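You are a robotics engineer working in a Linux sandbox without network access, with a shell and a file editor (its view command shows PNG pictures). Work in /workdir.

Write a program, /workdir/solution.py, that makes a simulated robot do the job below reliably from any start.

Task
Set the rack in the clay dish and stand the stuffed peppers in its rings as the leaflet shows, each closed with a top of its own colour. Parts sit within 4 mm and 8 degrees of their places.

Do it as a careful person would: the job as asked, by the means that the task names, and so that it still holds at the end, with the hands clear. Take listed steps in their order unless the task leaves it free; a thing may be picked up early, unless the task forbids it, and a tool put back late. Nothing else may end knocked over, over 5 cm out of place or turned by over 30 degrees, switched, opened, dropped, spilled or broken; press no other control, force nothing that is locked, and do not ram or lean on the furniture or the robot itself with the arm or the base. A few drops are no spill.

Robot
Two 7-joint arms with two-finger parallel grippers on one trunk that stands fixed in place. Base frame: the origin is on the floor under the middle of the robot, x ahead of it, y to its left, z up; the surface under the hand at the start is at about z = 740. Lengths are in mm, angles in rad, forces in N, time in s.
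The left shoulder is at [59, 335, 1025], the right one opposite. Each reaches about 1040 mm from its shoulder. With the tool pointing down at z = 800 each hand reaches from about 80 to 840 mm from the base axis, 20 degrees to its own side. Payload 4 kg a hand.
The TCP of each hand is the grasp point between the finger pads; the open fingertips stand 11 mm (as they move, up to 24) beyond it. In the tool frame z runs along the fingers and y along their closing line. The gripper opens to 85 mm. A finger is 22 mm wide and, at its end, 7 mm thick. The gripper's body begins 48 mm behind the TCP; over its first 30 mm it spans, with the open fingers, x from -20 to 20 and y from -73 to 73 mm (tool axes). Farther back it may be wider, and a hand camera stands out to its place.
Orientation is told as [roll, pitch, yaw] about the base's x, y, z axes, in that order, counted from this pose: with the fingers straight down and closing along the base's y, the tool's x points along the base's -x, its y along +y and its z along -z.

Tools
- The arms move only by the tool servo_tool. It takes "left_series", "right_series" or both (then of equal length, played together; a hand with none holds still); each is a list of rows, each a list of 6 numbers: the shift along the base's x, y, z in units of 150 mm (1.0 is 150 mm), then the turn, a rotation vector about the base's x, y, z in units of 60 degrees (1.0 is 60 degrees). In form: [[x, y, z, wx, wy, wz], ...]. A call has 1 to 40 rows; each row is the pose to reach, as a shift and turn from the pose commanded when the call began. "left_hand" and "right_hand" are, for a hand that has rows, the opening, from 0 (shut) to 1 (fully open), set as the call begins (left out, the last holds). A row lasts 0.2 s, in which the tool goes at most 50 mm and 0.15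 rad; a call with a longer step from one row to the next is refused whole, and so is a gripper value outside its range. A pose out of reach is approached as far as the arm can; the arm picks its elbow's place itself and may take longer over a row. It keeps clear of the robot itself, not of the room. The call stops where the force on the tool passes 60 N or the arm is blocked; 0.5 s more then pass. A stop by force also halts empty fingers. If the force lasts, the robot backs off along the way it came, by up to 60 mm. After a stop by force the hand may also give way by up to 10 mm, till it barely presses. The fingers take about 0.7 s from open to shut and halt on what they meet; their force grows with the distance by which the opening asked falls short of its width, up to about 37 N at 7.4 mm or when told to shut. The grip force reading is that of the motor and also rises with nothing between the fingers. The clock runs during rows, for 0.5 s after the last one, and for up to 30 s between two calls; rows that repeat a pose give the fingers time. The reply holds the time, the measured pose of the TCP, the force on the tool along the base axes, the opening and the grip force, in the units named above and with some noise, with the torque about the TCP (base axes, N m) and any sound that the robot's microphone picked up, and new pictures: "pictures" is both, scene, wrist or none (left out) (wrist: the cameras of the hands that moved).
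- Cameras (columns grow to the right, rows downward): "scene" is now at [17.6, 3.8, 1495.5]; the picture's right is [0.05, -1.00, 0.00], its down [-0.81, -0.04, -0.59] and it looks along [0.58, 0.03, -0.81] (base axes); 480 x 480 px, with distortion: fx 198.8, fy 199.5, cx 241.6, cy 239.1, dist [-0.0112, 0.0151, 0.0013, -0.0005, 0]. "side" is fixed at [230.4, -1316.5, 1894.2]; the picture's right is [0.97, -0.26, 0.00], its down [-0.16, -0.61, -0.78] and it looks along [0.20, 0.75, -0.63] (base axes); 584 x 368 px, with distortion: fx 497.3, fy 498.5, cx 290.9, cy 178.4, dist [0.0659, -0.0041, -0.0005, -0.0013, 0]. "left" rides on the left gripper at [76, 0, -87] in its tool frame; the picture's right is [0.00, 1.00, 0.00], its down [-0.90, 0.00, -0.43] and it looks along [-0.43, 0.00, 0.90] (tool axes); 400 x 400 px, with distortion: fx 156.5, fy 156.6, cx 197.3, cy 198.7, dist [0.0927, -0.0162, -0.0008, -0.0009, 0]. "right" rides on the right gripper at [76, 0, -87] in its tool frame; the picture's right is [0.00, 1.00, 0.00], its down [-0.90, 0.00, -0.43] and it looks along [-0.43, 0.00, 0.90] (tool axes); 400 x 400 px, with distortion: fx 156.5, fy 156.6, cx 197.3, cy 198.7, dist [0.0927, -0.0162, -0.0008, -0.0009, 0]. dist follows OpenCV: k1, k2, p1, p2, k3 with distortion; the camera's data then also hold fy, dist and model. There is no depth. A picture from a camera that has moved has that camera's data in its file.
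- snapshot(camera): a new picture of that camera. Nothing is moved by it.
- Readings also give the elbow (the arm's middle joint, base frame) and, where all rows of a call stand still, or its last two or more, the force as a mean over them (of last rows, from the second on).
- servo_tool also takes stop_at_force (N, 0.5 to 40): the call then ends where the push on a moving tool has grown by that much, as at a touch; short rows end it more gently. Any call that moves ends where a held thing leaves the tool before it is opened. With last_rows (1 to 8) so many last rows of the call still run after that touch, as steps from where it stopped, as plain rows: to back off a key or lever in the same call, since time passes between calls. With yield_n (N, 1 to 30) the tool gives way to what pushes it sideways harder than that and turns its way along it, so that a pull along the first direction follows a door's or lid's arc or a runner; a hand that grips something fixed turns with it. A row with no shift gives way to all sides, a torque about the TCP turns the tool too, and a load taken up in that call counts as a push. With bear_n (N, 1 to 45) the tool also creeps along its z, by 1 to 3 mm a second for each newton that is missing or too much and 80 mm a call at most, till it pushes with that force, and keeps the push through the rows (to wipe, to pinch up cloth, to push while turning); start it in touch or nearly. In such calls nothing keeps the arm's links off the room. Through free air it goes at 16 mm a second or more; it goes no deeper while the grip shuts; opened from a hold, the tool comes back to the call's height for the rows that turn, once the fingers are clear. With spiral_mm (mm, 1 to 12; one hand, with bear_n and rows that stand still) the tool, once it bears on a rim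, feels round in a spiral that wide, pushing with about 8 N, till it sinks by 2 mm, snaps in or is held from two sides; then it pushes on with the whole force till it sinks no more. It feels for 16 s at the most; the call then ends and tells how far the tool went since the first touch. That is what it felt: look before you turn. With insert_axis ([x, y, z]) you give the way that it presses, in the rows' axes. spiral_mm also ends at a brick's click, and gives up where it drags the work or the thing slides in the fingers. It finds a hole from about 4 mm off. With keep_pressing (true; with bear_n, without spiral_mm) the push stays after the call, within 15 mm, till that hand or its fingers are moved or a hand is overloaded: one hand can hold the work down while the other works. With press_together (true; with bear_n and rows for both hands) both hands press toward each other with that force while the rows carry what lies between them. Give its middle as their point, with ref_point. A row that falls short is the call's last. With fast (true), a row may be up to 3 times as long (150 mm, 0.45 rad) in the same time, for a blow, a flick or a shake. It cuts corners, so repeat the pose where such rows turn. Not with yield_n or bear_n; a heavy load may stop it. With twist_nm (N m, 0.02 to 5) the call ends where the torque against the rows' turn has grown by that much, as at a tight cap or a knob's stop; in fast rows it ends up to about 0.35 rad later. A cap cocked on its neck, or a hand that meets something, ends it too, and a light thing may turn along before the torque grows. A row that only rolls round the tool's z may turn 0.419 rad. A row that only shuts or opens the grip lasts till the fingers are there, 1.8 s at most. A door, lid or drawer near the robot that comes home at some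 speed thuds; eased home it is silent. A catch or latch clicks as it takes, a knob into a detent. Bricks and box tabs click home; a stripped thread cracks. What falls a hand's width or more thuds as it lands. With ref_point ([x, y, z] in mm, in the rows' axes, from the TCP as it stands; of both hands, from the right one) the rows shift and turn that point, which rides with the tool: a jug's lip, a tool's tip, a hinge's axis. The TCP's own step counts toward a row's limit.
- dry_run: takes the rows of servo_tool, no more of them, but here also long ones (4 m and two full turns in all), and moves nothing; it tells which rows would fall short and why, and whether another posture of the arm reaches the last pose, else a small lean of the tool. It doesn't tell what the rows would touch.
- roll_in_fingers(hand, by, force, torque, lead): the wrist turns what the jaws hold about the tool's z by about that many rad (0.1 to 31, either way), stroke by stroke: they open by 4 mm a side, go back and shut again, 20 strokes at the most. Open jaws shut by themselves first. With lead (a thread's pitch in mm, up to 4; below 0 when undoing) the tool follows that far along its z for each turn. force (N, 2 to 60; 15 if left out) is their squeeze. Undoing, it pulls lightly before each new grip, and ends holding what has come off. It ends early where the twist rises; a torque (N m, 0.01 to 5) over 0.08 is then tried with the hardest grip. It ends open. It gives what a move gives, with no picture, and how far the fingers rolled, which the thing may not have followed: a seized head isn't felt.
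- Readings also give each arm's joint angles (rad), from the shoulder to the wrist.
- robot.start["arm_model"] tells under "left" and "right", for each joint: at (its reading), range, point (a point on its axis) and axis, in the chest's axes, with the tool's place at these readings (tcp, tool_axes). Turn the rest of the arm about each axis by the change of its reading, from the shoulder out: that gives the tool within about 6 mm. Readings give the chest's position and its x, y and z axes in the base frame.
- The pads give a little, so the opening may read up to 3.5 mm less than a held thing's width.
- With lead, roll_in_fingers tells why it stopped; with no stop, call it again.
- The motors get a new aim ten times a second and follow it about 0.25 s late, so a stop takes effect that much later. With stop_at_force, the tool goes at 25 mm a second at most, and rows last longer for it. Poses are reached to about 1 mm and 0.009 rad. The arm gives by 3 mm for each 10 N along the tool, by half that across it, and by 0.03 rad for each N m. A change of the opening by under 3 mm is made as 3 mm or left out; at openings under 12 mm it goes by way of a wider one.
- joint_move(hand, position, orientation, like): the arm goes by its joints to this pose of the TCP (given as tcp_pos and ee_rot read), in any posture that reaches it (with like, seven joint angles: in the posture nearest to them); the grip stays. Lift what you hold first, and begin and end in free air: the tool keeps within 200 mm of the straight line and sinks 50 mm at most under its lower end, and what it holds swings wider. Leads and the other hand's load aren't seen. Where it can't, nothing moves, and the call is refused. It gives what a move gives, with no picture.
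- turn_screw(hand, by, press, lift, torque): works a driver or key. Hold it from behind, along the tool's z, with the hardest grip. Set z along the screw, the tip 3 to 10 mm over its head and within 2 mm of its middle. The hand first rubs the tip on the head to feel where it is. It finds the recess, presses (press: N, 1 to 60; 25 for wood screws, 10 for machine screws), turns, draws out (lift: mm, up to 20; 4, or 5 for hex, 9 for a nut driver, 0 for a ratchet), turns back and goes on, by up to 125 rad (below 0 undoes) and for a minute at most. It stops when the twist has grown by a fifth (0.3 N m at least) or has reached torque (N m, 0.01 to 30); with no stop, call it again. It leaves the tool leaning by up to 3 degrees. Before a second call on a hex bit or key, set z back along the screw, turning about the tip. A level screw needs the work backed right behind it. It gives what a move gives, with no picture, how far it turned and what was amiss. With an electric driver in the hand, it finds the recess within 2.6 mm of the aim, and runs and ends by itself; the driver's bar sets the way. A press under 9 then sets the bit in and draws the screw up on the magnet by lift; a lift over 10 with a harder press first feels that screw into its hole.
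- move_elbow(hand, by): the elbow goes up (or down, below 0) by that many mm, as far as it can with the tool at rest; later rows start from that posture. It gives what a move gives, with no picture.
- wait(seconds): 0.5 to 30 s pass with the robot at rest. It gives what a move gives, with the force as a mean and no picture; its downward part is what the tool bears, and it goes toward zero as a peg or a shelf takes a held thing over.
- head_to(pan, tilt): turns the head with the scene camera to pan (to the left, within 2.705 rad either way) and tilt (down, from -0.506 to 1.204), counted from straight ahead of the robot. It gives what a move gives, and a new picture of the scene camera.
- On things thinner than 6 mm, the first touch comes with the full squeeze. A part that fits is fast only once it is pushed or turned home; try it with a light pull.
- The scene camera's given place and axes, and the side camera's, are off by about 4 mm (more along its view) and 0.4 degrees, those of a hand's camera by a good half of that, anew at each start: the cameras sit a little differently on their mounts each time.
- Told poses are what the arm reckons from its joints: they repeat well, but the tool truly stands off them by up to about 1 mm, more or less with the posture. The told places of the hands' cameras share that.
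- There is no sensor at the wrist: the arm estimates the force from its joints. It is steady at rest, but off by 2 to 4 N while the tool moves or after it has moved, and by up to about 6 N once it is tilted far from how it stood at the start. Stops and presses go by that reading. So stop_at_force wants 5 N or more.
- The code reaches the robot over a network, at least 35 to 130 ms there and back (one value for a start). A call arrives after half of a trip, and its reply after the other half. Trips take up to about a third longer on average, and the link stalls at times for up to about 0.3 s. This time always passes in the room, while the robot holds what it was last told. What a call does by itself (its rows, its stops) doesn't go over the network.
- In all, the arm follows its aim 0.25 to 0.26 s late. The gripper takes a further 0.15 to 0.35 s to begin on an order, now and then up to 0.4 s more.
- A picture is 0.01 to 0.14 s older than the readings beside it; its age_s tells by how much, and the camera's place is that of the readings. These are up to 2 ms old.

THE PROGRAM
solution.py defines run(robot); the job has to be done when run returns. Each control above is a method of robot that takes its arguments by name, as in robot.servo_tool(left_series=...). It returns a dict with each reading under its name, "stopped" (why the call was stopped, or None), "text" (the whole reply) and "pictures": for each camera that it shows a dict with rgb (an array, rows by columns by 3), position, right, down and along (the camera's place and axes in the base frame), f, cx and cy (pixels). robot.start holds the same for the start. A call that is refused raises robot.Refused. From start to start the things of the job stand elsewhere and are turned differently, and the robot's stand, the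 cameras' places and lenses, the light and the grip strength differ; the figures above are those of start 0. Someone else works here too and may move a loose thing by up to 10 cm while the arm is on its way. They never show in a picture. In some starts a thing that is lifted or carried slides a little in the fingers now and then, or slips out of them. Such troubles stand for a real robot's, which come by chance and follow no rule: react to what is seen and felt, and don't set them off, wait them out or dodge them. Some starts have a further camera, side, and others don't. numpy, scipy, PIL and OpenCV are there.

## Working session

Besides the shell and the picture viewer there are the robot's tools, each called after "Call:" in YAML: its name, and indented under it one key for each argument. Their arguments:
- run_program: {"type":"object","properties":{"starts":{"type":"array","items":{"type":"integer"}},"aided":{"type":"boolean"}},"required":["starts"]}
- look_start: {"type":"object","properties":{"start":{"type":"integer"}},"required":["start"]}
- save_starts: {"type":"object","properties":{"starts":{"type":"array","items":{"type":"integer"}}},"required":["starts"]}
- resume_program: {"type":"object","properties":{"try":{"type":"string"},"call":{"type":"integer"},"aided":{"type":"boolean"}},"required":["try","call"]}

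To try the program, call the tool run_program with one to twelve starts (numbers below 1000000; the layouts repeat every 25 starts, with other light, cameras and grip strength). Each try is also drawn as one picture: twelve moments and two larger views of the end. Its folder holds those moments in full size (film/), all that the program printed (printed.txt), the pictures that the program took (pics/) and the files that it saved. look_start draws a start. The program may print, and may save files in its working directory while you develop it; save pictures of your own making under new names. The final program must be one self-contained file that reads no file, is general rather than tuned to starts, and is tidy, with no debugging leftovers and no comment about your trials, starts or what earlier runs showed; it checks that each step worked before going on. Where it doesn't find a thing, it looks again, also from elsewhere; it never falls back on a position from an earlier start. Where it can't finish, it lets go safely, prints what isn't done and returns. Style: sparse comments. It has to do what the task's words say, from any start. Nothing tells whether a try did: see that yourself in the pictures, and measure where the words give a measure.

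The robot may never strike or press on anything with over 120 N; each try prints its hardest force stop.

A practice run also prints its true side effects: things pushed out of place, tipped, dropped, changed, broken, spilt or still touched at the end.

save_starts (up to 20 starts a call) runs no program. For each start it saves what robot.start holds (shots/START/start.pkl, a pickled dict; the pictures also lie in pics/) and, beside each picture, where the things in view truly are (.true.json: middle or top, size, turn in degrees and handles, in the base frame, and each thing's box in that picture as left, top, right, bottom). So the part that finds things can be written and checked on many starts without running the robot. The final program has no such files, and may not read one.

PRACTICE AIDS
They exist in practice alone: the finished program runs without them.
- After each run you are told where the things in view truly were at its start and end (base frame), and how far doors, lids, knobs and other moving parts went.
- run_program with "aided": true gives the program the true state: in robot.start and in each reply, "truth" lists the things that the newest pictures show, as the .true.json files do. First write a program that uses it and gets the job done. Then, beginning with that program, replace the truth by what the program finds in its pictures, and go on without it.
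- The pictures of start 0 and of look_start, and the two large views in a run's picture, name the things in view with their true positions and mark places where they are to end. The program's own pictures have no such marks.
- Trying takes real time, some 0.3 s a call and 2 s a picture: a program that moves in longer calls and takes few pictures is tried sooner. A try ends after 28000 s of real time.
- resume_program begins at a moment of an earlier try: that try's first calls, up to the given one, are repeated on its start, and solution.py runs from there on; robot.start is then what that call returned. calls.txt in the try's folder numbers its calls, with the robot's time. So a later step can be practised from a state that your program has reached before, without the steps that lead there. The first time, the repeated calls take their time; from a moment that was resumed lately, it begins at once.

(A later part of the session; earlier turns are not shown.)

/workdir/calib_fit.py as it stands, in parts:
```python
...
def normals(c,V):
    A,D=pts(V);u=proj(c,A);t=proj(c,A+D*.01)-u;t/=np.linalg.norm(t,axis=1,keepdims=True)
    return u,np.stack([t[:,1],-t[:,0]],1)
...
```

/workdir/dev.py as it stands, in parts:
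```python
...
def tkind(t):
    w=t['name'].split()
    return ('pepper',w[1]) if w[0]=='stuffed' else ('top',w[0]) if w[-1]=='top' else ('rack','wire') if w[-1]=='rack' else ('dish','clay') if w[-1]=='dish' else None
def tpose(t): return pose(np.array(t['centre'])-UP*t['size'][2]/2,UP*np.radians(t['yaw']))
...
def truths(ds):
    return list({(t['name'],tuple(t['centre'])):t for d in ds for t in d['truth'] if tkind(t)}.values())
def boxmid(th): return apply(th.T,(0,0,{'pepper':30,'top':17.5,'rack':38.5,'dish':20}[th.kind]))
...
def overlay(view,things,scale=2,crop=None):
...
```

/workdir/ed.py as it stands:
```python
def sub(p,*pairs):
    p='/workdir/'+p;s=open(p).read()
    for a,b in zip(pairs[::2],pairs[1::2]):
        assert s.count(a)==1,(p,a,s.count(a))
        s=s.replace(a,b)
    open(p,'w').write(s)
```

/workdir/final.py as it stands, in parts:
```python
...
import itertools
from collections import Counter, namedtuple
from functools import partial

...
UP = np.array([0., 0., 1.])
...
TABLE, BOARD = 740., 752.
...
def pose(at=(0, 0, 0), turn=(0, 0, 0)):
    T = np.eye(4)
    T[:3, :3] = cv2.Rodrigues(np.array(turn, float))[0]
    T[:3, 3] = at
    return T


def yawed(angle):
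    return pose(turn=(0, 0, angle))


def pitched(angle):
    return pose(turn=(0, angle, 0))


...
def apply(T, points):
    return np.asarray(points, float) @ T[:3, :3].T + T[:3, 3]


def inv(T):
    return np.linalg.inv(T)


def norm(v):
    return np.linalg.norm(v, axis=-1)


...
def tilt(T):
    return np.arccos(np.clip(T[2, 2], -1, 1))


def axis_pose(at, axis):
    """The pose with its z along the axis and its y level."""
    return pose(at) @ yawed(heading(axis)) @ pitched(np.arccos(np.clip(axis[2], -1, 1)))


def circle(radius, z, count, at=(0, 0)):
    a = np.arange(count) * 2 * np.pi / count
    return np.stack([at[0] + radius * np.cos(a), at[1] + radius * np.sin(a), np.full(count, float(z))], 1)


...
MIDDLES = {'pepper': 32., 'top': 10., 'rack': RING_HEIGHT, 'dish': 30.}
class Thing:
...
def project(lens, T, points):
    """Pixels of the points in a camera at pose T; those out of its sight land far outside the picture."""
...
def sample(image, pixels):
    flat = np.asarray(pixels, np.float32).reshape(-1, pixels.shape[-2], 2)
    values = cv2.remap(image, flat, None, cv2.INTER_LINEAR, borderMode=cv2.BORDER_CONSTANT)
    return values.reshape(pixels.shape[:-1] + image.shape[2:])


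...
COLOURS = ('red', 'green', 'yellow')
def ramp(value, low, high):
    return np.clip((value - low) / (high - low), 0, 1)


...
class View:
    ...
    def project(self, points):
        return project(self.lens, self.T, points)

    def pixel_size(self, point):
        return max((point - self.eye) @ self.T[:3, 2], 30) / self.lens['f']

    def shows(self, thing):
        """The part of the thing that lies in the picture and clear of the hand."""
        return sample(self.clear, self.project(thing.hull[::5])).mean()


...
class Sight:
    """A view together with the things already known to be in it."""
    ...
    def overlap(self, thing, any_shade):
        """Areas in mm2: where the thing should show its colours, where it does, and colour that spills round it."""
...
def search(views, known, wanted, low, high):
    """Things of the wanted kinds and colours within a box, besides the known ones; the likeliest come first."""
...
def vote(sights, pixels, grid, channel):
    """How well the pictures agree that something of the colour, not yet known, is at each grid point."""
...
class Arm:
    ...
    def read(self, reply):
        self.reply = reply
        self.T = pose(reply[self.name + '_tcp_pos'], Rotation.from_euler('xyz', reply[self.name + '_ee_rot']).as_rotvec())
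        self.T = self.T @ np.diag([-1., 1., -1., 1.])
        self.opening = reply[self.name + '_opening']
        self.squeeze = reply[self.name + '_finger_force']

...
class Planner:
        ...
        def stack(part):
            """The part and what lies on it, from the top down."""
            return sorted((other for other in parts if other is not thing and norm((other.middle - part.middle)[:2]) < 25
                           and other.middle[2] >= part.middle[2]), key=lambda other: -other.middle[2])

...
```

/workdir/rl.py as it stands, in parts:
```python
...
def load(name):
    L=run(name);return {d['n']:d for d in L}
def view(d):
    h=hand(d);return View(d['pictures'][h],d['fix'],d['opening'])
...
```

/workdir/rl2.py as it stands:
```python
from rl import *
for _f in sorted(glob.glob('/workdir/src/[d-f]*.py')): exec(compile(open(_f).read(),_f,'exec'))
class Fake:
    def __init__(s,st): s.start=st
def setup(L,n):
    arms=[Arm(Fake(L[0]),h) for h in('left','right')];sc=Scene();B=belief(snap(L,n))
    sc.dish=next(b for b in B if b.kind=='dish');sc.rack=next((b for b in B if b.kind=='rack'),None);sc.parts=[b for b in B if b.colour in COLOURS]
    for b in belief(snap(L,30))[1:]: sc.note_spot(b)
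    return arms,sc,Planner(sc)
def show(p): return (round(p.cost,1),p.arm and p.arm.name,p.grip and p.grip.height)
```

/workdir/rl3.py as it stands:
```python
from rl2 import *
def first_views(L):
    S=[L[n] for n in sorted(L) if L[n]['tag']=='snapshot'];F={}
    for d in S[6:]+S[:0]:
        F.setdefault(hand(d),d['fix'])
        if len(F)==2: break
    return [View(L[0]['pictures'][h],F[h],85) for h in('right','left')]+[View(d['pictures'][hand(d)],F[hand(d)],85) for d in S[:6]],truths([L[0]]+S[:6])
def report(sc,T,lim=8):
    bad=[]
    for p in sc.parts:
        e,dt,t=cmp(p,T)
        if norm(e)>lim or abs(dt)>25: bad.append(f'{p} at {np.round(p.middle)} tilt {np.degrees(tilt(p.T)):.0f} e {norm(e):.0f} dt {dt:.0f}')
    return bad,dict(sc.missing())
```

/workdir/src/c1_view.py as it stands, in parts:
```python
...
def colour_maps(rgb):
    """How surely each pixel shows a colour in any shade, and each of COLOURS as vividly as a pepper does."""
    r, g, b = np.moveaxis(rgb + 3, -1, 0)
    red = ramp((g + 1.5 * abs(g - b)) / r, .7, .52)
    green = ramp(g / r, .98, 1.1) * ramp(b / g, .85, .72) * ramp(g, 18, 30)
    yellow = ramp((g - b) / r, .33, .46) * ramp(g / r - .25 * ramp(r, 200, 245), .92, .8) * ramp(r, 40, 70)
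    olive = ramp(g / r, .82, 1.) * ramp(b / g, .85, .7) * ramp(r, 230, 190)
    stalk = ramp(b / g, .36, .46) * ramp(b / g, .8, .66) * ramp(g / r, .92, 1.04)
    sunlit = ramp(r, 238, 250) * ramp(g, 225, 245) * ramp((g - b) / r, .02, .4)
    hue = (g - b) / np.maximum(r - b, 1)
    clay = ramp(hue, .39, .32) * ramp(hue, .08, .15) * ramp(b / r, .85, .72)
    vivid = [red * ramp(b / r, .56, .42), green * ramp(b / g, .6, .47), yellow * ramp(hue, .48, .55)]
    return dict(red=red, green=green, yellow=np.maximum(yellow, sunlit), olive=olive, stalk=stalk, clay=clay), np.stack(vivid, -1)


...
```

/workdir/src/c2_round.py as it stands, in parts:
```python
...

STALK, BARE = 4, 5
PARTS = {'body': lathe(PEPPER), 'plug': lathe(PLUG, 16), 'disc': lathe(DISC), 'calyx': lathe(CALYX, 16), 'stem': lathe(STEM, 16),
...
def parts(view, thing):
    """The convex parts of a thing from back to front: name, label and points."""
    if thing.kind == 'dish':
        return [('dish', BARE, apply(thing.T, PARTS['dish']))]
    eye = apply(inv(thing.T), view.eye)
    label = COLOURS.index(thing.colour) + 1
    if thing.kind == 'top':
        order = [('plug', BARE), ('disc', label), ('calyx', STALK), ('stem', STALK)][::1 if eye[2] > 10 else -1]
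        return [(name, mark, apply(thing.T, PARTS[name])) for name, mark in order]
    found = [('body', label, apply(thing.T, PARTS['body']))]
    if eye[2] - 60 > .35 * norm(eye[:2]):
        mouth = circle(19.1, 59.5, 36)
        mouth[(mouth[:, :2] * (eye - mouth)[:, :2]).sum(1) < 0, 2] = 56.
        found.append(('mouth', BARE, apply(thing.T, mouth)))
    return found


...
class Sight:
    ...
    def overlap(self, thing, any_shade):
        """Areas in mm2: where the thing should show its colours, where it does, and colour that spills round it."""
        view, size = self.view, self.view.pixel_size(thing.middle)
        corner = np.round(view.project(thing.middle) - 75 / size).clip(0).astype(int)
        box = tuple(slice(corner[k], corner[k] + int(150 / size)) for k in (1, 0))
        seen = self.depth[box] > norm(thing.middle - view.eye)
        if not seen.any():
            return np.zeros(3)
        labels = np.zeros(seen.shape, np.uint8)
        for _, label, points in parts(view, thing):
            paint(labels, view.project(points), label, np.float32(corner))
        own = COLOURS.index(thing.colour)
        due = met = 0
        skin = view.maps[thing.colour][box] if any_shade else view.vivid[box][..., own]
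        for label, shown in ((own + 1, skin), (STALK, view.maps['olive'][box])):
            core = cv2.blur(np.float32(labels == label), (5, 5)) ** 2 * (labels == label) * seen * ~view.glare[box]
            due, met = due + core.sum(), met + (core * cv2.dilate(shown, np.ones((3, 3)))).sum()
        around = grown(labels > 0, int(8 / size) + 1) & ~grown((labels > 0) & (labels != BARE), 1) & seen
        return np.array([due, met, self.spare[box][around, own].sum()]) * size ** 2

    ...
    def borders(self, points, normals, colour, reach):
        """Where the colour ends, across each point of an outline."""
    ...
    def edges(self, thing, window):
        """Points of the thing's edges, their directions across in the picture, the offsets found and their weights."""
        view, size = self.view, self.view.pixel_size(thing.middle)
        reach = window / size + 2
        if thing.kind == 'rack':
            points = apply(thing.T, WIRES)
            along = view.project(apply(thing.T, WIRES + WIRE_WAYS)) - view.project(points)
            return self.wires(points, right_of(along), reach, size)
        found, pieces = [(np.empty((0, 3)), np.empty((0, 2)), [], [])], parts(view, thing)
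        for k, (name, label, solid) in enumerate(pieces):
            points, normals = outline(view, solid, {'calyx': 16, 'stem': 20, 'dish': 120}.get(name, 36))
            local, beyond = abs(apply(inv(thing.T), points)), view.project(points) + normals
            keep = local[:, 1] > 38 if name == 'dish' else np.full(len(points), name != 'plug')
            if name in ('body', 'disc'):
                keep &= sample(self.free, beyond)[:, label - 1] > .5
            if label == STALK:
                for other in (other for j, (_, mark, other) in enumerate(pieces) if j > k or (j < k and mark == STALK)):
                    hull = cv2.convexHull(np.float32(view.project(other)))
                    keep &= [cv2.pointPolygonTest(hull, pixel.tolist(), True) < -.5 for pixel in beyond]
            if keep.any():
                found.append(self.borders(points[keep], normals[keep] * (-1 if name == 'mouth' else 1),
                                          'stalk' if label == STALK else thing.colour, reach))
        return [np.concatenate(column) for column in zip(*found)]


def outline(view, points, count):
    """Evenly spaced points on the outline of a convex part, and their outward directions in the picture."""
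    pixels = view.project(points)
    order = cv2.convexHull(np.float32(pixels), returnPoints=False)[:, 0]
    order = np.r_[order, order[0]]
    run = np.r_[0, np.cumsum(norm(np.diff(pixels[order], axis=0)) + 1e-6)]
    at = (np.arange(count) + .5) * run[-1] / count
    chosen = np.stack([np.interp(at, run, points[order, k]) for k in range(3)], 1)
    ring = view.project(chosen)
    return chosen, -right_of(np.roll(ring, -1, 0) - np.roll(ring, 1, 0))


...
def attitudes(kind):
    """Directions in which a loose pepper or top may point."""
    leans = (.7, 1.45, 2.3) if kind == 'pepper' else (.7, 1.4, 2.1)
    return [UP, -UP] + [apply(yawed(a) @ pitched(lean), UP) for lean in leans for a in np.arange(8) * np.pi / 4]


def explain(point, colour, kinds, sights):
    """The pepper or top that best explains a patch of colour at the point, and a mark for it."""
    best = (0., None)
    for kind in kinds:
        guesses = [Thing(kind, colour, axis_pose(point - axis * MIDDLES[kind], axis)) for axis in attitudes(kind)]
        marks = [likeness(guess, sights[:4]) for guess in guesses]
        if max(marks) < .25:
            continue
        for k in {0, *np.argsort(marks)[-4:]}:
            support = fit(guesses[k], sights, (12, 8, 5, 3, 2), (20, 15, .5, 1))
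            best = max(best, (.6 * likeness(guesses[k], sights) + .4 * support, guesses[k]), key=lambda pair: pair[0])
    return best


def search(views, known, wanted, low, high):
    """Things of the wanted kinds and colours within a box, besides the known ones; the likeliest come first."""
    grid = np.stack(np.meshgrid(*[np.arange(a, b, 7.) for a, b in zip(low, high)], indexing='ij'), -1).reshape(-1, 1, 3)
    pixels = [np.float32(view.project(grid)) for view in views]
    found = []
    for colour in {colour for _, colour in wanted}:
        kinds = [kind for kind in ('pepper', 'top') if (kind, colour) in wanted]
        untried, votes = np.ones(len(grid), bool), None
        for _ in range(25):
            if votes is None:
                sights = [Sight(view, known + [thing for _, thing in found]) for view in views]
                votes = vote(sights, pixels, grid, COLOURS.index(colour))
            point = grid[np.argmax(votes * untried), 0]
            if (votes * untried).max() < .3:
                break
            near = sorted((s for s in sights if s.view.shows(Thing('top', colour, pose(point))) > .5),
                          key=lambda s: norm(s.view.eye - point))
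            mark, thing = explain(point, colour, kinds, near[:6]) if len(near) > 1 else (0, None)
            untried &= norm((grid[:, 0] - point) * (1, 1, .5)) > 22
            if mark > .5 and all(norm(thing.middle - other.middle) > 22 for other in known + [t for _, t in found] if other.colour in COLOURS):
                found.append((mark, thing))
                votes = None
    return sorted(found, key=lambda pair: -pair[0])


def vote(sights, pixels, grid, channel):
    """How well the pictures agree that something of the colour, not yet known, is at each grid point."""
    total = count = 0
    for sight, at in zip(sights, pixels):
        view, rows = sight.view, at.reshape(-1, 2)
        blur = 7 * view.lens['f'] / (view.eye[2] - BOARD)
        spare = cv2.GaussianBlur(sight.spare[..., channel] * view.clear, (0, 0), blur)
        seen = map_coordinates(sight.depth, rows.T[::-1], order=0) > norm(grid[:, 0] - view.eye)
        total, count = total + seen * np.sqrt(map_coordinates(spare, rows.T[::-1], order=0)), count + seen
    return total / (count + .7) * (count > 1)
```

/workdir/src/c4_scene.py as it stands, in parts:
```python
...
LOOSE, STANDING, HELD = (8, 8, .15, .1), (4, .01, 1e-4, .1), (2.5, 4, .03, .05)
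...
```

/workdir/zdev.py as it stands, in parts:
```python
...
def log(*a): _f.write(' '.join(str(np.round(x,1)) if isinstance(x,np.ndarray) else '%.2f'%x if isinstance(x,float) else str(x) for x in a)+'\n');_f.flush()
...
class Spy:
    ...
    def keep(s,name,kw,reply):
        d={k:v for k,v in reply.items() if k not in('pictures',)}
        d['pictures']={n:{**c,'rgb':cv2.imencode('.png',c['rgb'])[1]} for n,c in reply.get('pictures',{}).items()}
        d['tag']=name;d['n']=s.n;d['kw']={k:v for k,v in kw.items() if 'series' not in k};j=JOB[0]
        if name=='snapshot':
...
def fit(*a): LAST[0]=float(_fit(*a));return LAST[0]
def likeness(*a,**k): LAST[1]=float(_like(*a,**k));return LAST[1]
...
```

```bash
cd /workdir && cat > flips.py <<'E'
from rl3 import *
import re
def examples():
    out=[]
    for name,lo,hi in(('019_start32',484,540),('019_start27',606,662),('020_start50',92,999),('021_start78',None,999)):
        L=load(name)
        if lo is None: lo=int(re.search(r'### TOUR (\d+)',open(f'runs/{name}/log.txt').read())[1])
        S=[L[n] for n in sorted(L) if lo<=n<=hi and L[n]['tag']=='snapshot']
        T=truths(S);T=list({(t['name'],tuple(np.round(np.array(t['centre'])/6))):t for t in T}.values())
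        out.append((name,S,[view(d) for d in S],T))
    return out
def true_top(t,V):
    c=tkind(t)[1];best=(-9,None)
    for a in np.radians(np.arange(0,360,6)):
        ax=apply(yawed(a)@pitched(np.radians(t['tilt'])),UP);th=Thing('top',c,axis_pose(np.array(t['centre'])-17.5*ax,ax))
        vs=sorted([v for v in V if v.shows(th)>.9],key=lambda v:norm(v.eye-th.middle))[:6]
        m=likeness(th,[Sight(v,[]) for v in vs],True)
        best=max(best,(m,th),key=lambda p:p[0])
    return best
E
python - <<'E'
from flips import *
rows=[];EX=[]
for name,S,V,T in examples():
    for t in T:
        if tkind(t)[0]=='top' and t['tilt']>100:
            m,th=true_top(t,V);EX.append((name,th.colour,th.T))
            vs=sorted([v for v in V if v.shows(th)>.9],key=lambda v:norm(v.eye-th.middle))
            vs=[vs[int(k)] for k in np.linspace(0,min(len(vs)-1,12),8)];R=[];cols=[]
            for v in vs:
                u=np.round(v.project(th.middle)).astype(int);r=int(36/v.pixel_size(th.middle));im=np.pad(v.lens['rgb'][...,::-1],((r,r),(r,r),(0,0)))[u[1]:u[1]+2*r,u[0]:u[0]+2*r]
                R.append(cv2.resize(im,(130,130),interpolation=cv2.INTER_CUBIC))
                if apply(inv(th.T),v.eye)[2]<-60: cols.append(sample(v.rgb,v.project(apply(th.T,circle(7,0,8)))).mean(0))
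            cols=np.array(cols);print(name,th,round(m,2),'plug',np.round(cols.mean(0)),'g/r',np.round(cols[:,1]/cols[:,0],2),'b/g',np.round(cols[:,2]/cols[:,1],2))
            rows.append(np.hstack(R))
pickle.dump(EX,open('flips.pkl','wb'))
cv2.imwrite('pics/b.png',np.vstack(rows))
E
```

```text
019_start32 red top 0.51 plug [145. 111.  76.] g/r [0.77 0.77 0.78 0.8  0.76 0.78 0.75] b/g [0.63 0.63 0.63 0.66 0.73 0.75 0.73]
019_start27 red top 0.34 plug [110.  87.  57.] g/r [0.86 0.87 0.87 0.75 0.73 0.74] b/g [0.64 0.63 0.66 0.67 0.67 0.69]
020_start50 green top 0.95 plug [166. 152. 101.] g/r [0.89 0.89 0.93 0.93 0.92 0.91] b/g [0.64 0.64 0.67 0.68 0.71 0.65]
021_start78 yellow top 0.81 plug [197. 184. 132.] g/r [0.93 0.93 0.94 0.93 0.93 0.93 0.93] b/g [0.71 0.71 0.72 0.72 0.71 0.72 0.71]
021_start78 red top 0.91 plug [237. 222. 171.] g/r [0.94 0.94 0.91 0.94] b/g [0.77 0.77 0.78 0.76]
021_start78 green top 0.96 plug [239. 227. 175.] g/r [0.93 0.94 0.92 0.97 1.  ] b/g [0.75 0.77 0.77 0.76 0.79]
021_start78 green top 0.97 plug [237. 232. 180.] g/r [0.98 0.97 0.97 0.98 0.98 0.99] b/g [0.78 0.76 0.76 0.77 0.79 0.78]
```

View /workdir/pics/b.png

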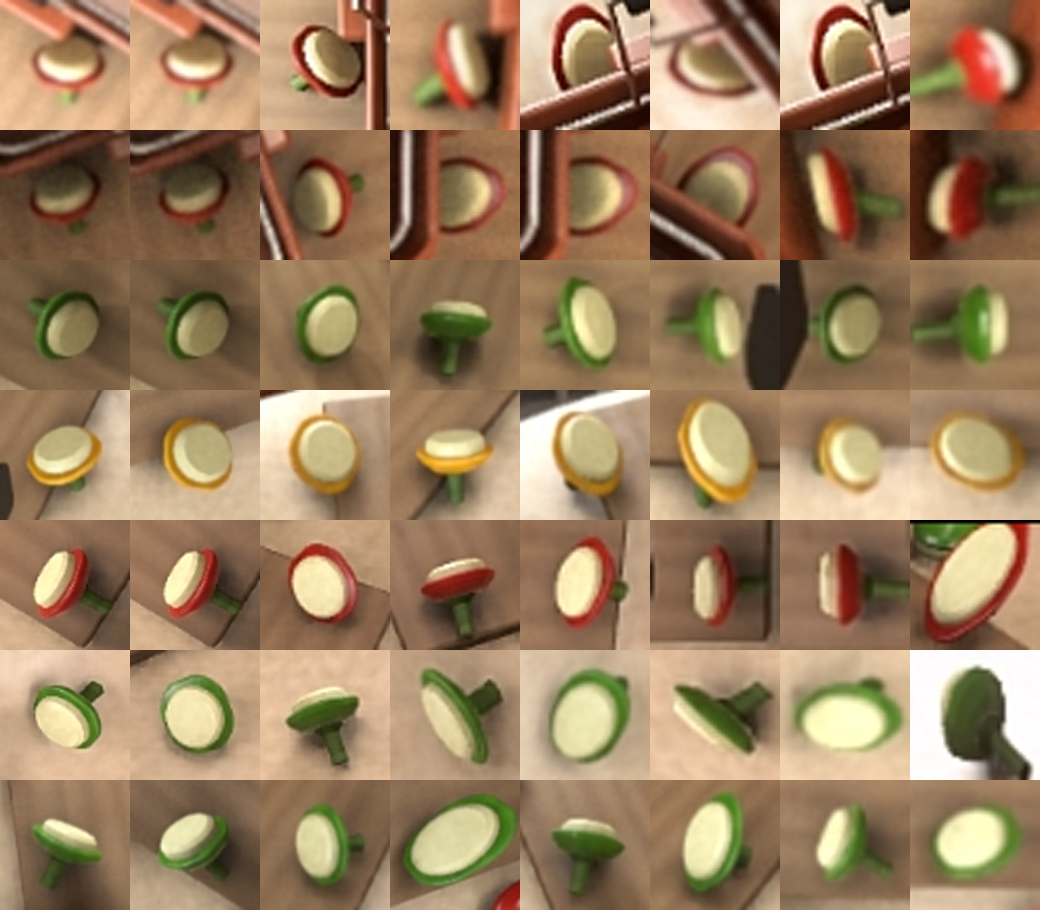

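```bash
cd /workdir && cat >> flips.py <<'E'
def known_from_truth(T,skip):
    K=[]
    for t in T:
        k=tkind(t)
        if norm(np.array(t['centre'])-skip)<8 or t['tilt']>20: continue
        K.append(Thing(*k,tpose(t)))
    return K
def cases():
    for name,S,V,T in examples():
        txt=open(f'runs/{name}/log.txt').read();m=re.search(r'### MORE (\d+)',txt);c=re.search(r'### CLOSE (\d+)',txt)
        more=int(m[1]) if m else {'019_start32':509,'019_start27':631}[name];close=int(c[1]) if c else 9999
        for t in T:
            if tkind(t)[0]=='top' and t['tilt']>100:
                near_=[v for d,v in zip(S,V) if d['n']>close and norm((v.eye-t['centre'])[:2])<220 and v.shows(Thing('top','red',pose(t['centre'])))>.9]
                yield name,t,known_from_truth(T,t['centre']),[v for d,v in zip(S,V) if d['n']<=more],[v for d,v in zip(S,V) if d['n']<=close],near_
E
cat > t_flip.py <<'E'
from flips import *
for name,t,K,V1,V2,V3 in cases():
    c=tkind(t)[1];at=np.array(t['centre']);out=f'{name} {c}:'
    for V in(V1,V2):
        grid=np.stack(np.meshgrid(*[np.arange(a-21,a+22,7.) for a in at],indexing='ij'),-1).reshape(-1,1,3);sights=[Sight(v,K) for v in V]
        votes=vote(sights,[np.float32(v.project(grid)) for v in V],grid,COLOURS.index(c));p=grid[votes.argmax(),0]
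        t0=time.time();F=search(V,K,{('top',c)},at-(49,49,14),at+(49,49,35))
        out+=f' | vote {votes.max():.2f} '+', '.join(f'{m:.2f} {th.kind} e{norm(boxmid(th)-at):.0f} t{np.degrees(tilt(th.T)):.0f}' for m,th in F)
    print(out)
E
python t_flip.py
```

```text
019_start32 red: | vote 0.22  | vote 0.26 
019_start27 red: | vote 0.32  | vote 0.27 
020_start50 green: | vote 0.50 0.69 top e11 t93 | vote 0.58 0.86 top e2 t117
021_start78 yellow: | vote 0.22  | vote 0.35 
021_start78 red: | vote 0.37 0.79 top e4 t121 | vote 0.45 0.86 top e2 t121
021_start78 green: | vote 0.49 0.58 top e14 t91 | vote 0.60 0.56 top e16 t105
021_start78 green: | vote 0.48 0.80 top e5 t110 | vote 0.50 0.77 top e4 t109
```

```bash
cd /workdir && python - <<'E'
from flips import *
def flesh(rgb):
    r,g,b=np.moveaxis(rgb+3,-1,0);hue=(g-b)/np.maximum(r-b,1)
    return ramp(hue,.62,.74)*ramp(b/g,.88,.82)*ramp(b/g,.45,.55)*ramp(g/r,1.08,1.02)
rows=[]
for name,t,K,V1,V2,V3 in list(cases())[:4]:
    th=Thing('top','red',pose(t['centre']));vs=sorted([v for v in V2 if v.shows(th)>.9],key=lambda v:norm(v.eye-th.middle))
    R=[]
    for v in (vs[0],vs[4]):
        R+=[np.uint8(v.rgb[:270,:,::-1]),np.dstack([np.uint8(flesh(v.rgb)[:270]*255)]*3)]
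    rows.append(np.hstack(R))
cv2.imwrite('pics/b.png',np.vstack(rows))
E
```

```text
Traceback (most recent call last):
  File "<stdin>", line 9, in <module>
IndexError: list index out of range
```

View /workdir/pics/b.png

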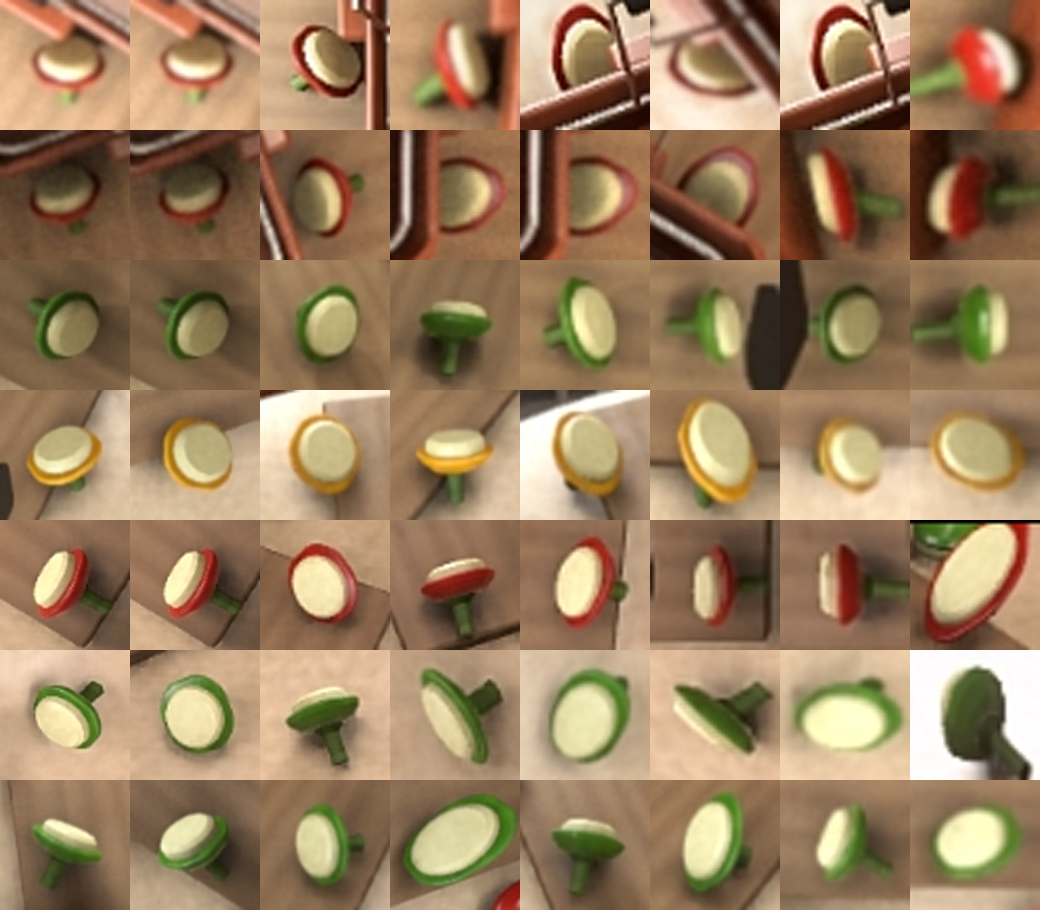

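```bash
cd /workdir && python - <<'E' && echo ok
from flips import *
def flesh(rgb):
    r,g,b=np.moveaxis(rgb+3,-1,0);hue=(g-b)/np.maximum(r-b,1)
    return ramp(hue,.62,.74)*ramp(b/g,.88,.82)*ramp(b/g,.45,.55)*ramp(g/r,1.08,1.02)
rows=[]
for name,t,K,V1,V2,V3 in list(cases())[:4]:
    th=Thing('top','red',pose(t['centre']));vs=sorted([v for v in V2 if v.shows(th)>.9],key=lambda v:norm(v.eye-th.middle))
    R=[];print(len(V2),len(vs))
    for v in (vs[0],vs[min(4,len(vs)-1)]):
        R+=[np.uint8(v.rgb[:260,:,::-1]),np.dstack([np.uint8(flesh(v.rgb)[:260]*255)]*3)]
    rows.append(np.hstack(R))
cv2.imwrite('pics/c.png',cv2.resize(np.vstack(rows),None,fx=.8,fy=.8,interpolation=cv2.INTER_AREA))
E
```

```text
24 12
24 11
16 4
16 4
ok
```

View /workdir/pics/c.png

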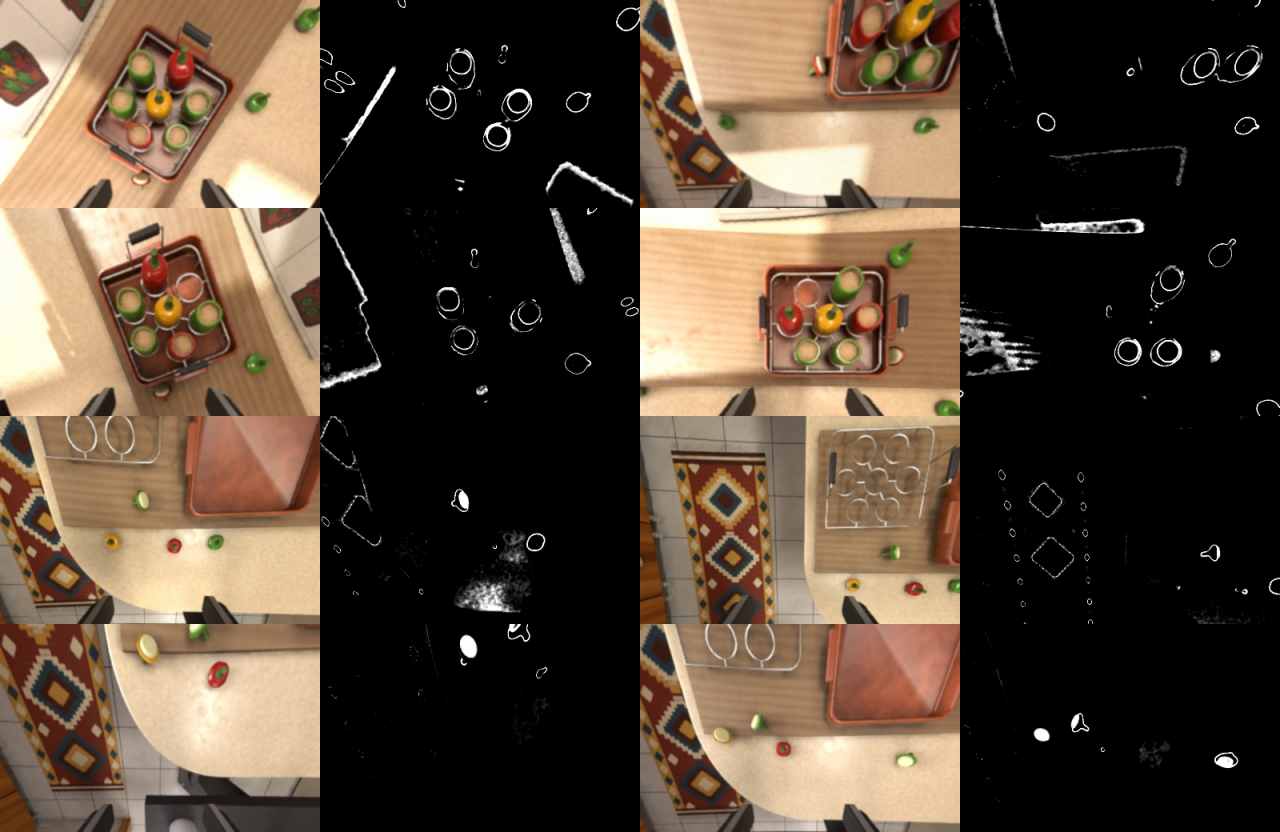

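```bash
cd /workdir && cp -r src src_bak1 && python - <<'E'
from ed import sub
sub('src/c1_view.py',
"    vivid = [red *","    flesh = ramp(hue, .58, .7) * ramp(b / g, .88, .82) * ramp(b / g, .45, .55) * ramp(g / r, 1.08, 1.02)\n    vivid = [red *",
"    return dict(red=red, green=green, yellow=np.maximum(yellow, sunlit), olive=olive, stalk=stalk, clay=clay), np.stack(vivid, -1)",
"    maps = dict(red=red, green=green, yellow=np.maximum(yellow, sunlit), olive=olive, stalk=stalk, flesh=flesh, clay=clay)\n    return maps, np.stack(vivid, -1)")
sub('src/c2_round.py',
"STALK, BARE = 4, 5","STALK, BARE, FLESH = 4, 5, 6",
"order = [('plug', BARE), ('disc', label)","order = [('plug', BARE if eye[2] > 10 else FLESH), ('disc', label)",
"((own + 1, skin), (STALK, view.maps['olive'][box])):","((own + 1, skin), (STALK, view.maps['olive'][box]), (FLESH, view.maps['flesh'][box])):",
"            due, met = due + core.sum()","            core *= .4 if label == FLESH else 1\n            due, met = due + core.sum()",
'''            keep = local[:, 1] > 38 if name == 'dish' else np.full(len(points), name != 'plug')
            if name in ('body', 'disc'):
                keep &= sample(self.free, beyond)[:, label - 1] > .5
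            if label == STALK:
                for other in (other for j, (_, mark, other) in enumerate(pieces) if j > k or (j < k and mark == STALK)):
                    hull = cv2.convexHull(np.float32(view.project(other)))
                    keep &= [cv2.pointPolygonTest(hull, pixel.tolist(), True) < -.5 for pixel in beyond]
            if keep.any():
                found.append(self.borders(points[keep], normals[keep] * (-1 if name == 'mouth' else 1),
''','''            keep = local[:, 1] > 38 if name == 'dish' else np.full(len(points), name != 'plug' or label == FLESH)
            if name in ('body', 'disc'):
                keep &= sample(self.free, beyond)[:, label - 1] > .5
            for j, (_, mark, other) in enumerate(pieces):
                if j > k and mark != BARE or j < k and mark == label:
                    keep &= depth_in(view.project(other), beyond) < -.5
            if label == FLESH:
                keep &= depth_in(view.project(pieces[k - 1][2]), beyond) > 0
            if keep.any():
                found.append(self.borders(points[keep], normals[keep] * (-1 if name in ('mouth', 'plug') else 1),
''',
'''def outline(view, points, count):''','''def depth_in(shape, pixels):
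    """How far inside the shape's convex hull each pixel lies."""
    hull = cv2.convexHull(np.float32(shape))
    return np.array([cv2.pointPolygonTest(hull, pixel.tolist(), True) for pixel in pixels])


def outline(view, points, count):''',
"if (votes * untried).max() < .3:","if (votes * untried).max() < .18:")
E
python t_flip.py
```

```text
019_start32 red: | vote 0.22  | vote 0.26 
019_start27 red: | vote 0.32 0.55 top e1 t124 | vote 0.27 0.53 top e2 t123
020_start50 green: | vote 0.50 0.88 top e2 t122 | vote 0.58 0.91 top e1 t122
021_start78 yellow: | vote 0.22 0.58 top e12 t166 | vote 0.35 0.66 top e3 t152
021_start78 red: | vote 0.37 0.85 top e2 t123 | vote 0.45 0.85 top e2 t125
021_start78 green: | vote 0.49 0.87 top e2 t124 | vote 0.60 0.90 top e2 t123
021_start78 green: | vote 0.48 0.88 top e2 t125 | vote 0.50 0.87 top e2 t123
```

```bash
cd /workdir && python - <<'E'
from flips import *
rows=[]
for name,t,K,V1,V2,V3 in list(cases())[:4]:
    if name[:3]=='020': continue
    c=tkind(t)[1];at=np.array(t['centre']);S=[Sight(v,K) for v in V2];p=Thing('top',c,pose(at))
    near_=sorted((s for s in S if s.view.shows(p)>.5),key=lambda s:norm(s.view.eye-at))[:6];best=(-1,)
    for a in np.radians(np.arange(0,360,8)):
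        ax=apply(yawed(a)@pitched(np.radians(t['tilt'])),UP);th=Thing('top',c,axis_pose(at-17.5*ax,ax));best=max(best,(likeness(th,near_),a,th))
    th=best[2];print(name,t['tilt'],'like',round(best[0],2),[np.round(s.overlap(th,False)).tolist() for s in near_])
    sup=fit(th,near_,(4,3,2),LOOSE);print('   fit',round(sup,2),round(likeness(th,near_),2),round(likeness(th,near_,True),2),boxmid(th)-at,np.degrees(tilt(th.T)))
    R=[]
    for s in near_:
        v=s.view;u=np.round(v.project(th.middle)).astype(int);r=24
        cut=lambda m:cv2.resize(np.pad(m,((r,r),(r,r),(0,0)))[u[1]:u[1]+2*r,u[0]:u[0]+2*r],(192,192),interpolation=cv2.INTER_NEAREST)
        a=overlay(v,[th],4,(th.middle,r));b=cut(np.uint8(255*np.dstack([v.maps['flesh'],v.maps[c],v.vivid[...,COLOURS.index(c)]])));R.append(np.vstack([a,b]))
    rows.append(np.hstack(R+[R[0]*0]*(6-len(R))))
cv2.imwrite('pics/c.png',np.vstack(rows))
E
```

```text
019_start32 120 like 0.43 [[358.0, 76.0, 0.0], [374.0, 86.0, 0.0], [493.0, 283.0, 0.0], [419.0, 219.0, 0.0], [557.0, 368.0, 3.0], [332.0, 72.0, 0.0]]
   fit 0.4 0.45 0.45 [ 1.11  1.85 -4.14] 120.54581652830105
019_start27 120 like 0.64 [[381.0, 238.0, 0.0], [380.0, 248.0, 0.0], [473.0, 374.0, 0.0], [469.0, 370.0, 0.0], [455.0, 223.0, 0.0], [457.0, 229.0, 0.0]]
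   fit 0.34 0.64 0.65 [-0.33  0.89  1.32] 122.75180813565699
021_start78 147 like 0.82 [[733.0, 716.0, 0.0], [309.0, 231.0, 0.0], [399.0, 274.0, 0.0], [537.0, 430.0, 0.0]]
   fit 0.41 0.83 0.83 [ 1.26 -0.26 -2.75] 151.37957684078847
```

View /workdir/pics/c.png

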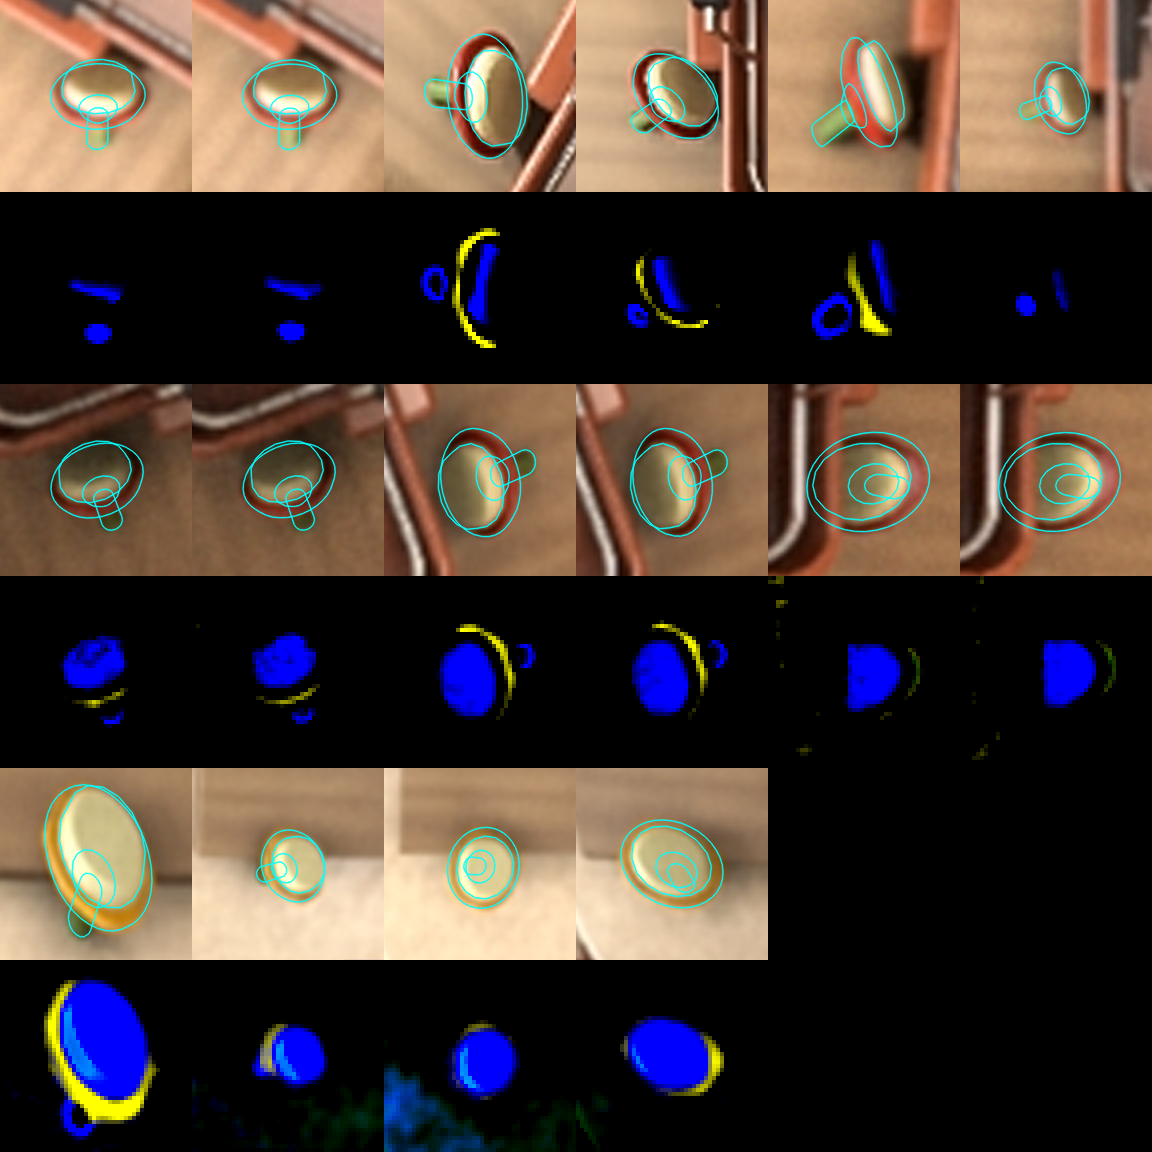

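```bash
cd /workdir && python - <<'E'
from ed import sub
s=open('src/c2_round.py').read()
a=s.index('def explain(');b=s.index('def vote(')
s=s[:a]+'''def explain(point, colour, kinds, sights):
    """The pepper or top that best explains a patch of colour at the point, and a mark for it."""
    best = (0., None)
    for kind in kinds:
        guesses = [Thing(kind, colour, axis_pose(point - axis * MIDDLES[kind], axis)) for axis in attitudes(kind)]
        marks = [likeness(guess, sights[:4]) for guess in guesses]
        for k in {0, *np.argsort(marks)[-4:]} if max(marks) > .25 else ():
            support = fit(guesses[k], sights, (12, 8, 5, 3, 2), (20, 15, .5, 1))
            sunk = max(TABLE - 5 - guesses[k].hull[:, 2].min(), 0)
            best = max(best, (.6 * likeness(guesses[k], sights) + .4 * support - sunk / 40, guesses[k]), key=lambda pair: pair[0])
    return best


def search(views, known, wanted, low, high):
    """Peppers and tops of the wanted colours within a box, besides the known ones, with their marks; the likeliest come first."""
    grid = np.stack(np.meshgrid(*[np.arange(a, b, 7.) for a, b in zip(low, high)], indexing='ij'), -1).reshape(-1, 1, 3)
    pixels = [np.float32(view.project(grid)) for view in views]
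    found, sure = [], []
    for colour in sorted({colour for _, colour in wanted}):
        untried, votes = np.ones(len(grid), bool), None
        for _ in range(25):
            if votes is None:
                sights = [Sight(view, known + sure) for view in views]
                votes = vote(sights, pixels, grid, COLOURS.index(colour))
            lacking = any(other == colour for _, other in wanted - Counter((thing.kind, thing.colour) for thing in sure))
            if (votes * untried).max() < (.16 if lacking else .3):
                break
            point = grid[np.argmax(votes * untried), 0]
            untried &= norm((grid[:, 0] - point) * (1, 1, .5)) > 22
            guess = Thing('top', colour, pose(point - MIDDLES['top'] * UP))
            near = sorted((s for s in sights if s.view.shows(guess) > .5), key=lambda s: norm(s.view.eye - point))
            mark, thing = explain(point, colour, ('pepper', 'top'), near[:6]) if len(near) > 1 else (0, None)
            thing = thing or guess
            if all(norm(thing.middle - other.middle) > 22 for other in known + sure if other.colour in COLOURS):
                found.append((mark, thing))
                if mark > SURE:
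                    sure.append(thing)
                    votes = None
    return sorted(found, key=lambda pair: -pair[0])


'''+s[b:]
s=s.replace("STALK, BARE, FLESH = 4, 5, 6\n","STALK, BARE, FLESH = 4, 5, 6\nSURE = .62\n")
open('src/c2_round.py','w').write(s)
sub('src/c2_round.py',"        spare = cv2.GaussianBlur(sight.spare[..., channel] * view.clear, (0, 0), blur)\n",
"        spare, flesh = (cv2.GaussianBlur(cue * view.clear, (0, 0), blur) for cue in (sight.spare[..., channel], view.maps['flesh']))\n        spare *= 1 + 3 * flesh\n")
sub('flips.py',"def cases():","from collections import Counter\ndef cases():")
sub('t_flip.py',"{('top',c)}","Counter({('top',c):1})","for V in(V1,V2):","for V in(V1,V2,V3)[:2+(len(V3)>1)]:","for m,th in F)","for m,th in F[:2])")
E
python t_flip.py
```

```text
019_start32 red: | vote 0.24 0.00 top e12 t0, 0.00 top e30 t0 | vote 0.29 0.00 top e12 t0, 0.00 top e30 t0
019_start27 red: | vote 0.36 0.55 top e1 t124, 0.00 top e63 t0 | vote 0.32 0.52 top e2 t123, 0.49 top e17 t168
020_start50 green: | vote 0.75 0.88 top e2 t122 | vote 0.80 0.91 top e1 t121 | vote 0.72 0.92 top e1 t121
021_start78 yellow: | vote 0.36 0.59 top e11 t171, 0.58 top e11 t170 | vote 0.55 0.66 top e3 t152 | vote 0.66 0.85 top e1 t149
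021_start78 red: | vote 0.45 0.85 top e2 t123 | vote 0.52 0.85 top e2 t125 | vote 0.53 0.89 top e1 t123
021_start78 green: | vote 0.69 0.87 top e3 t128 | vote 0.82 0.90 top e2 t123 | vote 0.69 0.91 top e1 t123
021_start78 green: | vote 0.66 0.88 top e2 t125 | vote 0.71 0.87 top e2 t123 | vote 0.80 0.96 top e1 t123
```

```bash
cd /workdir && python - <<'E'
from ed import sub
sub('src/c2_round.py',"            thing = thing or guess\n","            mark, thing = (mark, thing) if mark > votes_there else (min(votes_there, .4), guess)\n",
"            if (votes * untried).max() < (.16 if lacking else .3):\n","            votes_there = (votes * untried).max()\n            if votes_there < (.16 if lacking else .3):\n")
from flips import *
for name,t,K,V1,V2,V3 in list(cases())[:4]:
    c=tkind(t)[1];at=np.array(t['centre'])
    K=known_from_truth([x for x in examples()[['019_start32','019_start27','020_start50','021_start78'].index(name)][3]],at)
    for V in(V1,V2):
        t0=time.time();F=search(V,K,Counter({('top',c):1}),(300, -680, TABLE + 8), (980, 720, BOARD+95))
        print(name,c,len(V),f'{time.time()-t0:.0f}s',len(F),'; '.join(f'{m:.2f} {th.kind[0]} {np.round(th.middle).astype(int)}'+'***'*bool(norm(th.middle-at)<25) for m,th in F[:9]))
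E
```

```text
019_start32 red 10 7s 25 0.58 t [910 184 787]; 0.51 t [899 183 797]; 0.50 t [897 184 800]; 0.49 t [906 159 785]; 0.40 t [902 146 790]; 0.40 t [594 545 755]; 0.40 t [594 524 783]; 0.40 t [804 559 748]; 0.40 t [881 146 804]
019_start32 red 24 8s 25 0.40 t [ 860 -680  839]; 0.40 t [902 146 790]; 0.40 t [ 937 -680  825]; 0.40 t [ 881 -680  825]; 0.40 t [ 923 -659  846]; 0.40 t [ 867 -659  846]; 0.40 t [ 958 -680  839]; 0.40 t [ 839 -673  846]; 0.40 t [489 678 762]
019_start27 red 10 7s 25 0.59 t [920 206 786]; 0.56 t [919 207 788]; 0.55 t [586 -66 770]***; 0.55 t [917 181 784]; 0.54 t [586 -65 769]***; 0.51 t [907 179 796]; 0.42 t [888 204 821]; 0.40 t [909 167 790]; 0.40 t [594 559 748]
019_start27 red 24 8s 25 0.40 t [ 846 -673  846]; 0.40 t [ 867 -680  825]; 0.40 t [ 930 -680  825]; 0.40 t [909 167 790]; 0.40 t [ 944 -666  846]; 0.40 t [ 916 -659  839]; 0.40 t [ 867 -659  839]; 0.40 t [496 678 755]; 0.40 t [ 888 -666  832]
020_start50 green 6 8s 25 0.88 t [577 297 767]***; 0.51 t [ 797 -494  766]; 0.50 t [ 740 -518  757]; 0.45 t [ 797 -526  762]; 0.43 t [939  96 796]; 0.40 t [ 749 -525  757]; 0.40 t [930 118 811]; 0.40 t [930  90 804]; 0.40 t [916 104 783]
020_start50 green 16 13s 25 0.90 t [577 297 768]***; 0.47 t [ 738 -513  758]; 0.45 t [939  97 796]; 0.43 t [929 124 774]; 0.42 t [ 748 -501  755]; 0.40 t [ 790 -518  769]; 0.40 t [930 118 811]; 0.40 t [930  90 804]; 0.40 t [909 118 797]
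021_start78 yellow 6 4s 25 0.58 t [521 435 761]***; 0.55 t [521 432 770]***; 0.46 t [907 190 792]; 0.46 t [898 210 807]; 0.45 t [913 211 798]; 0.45 t [897 210 808]; 0.41 t [917 210 793]; 0.40 t [ 806 -155  802]; 0.39 t [909   0 772]
021_start78 yellow 16 2s 4 0.66 t [519 440 761]***; 0.48 t [915 193 787]; 0.35 t [958 160 846]; 0.30 t [566 713 755]
```

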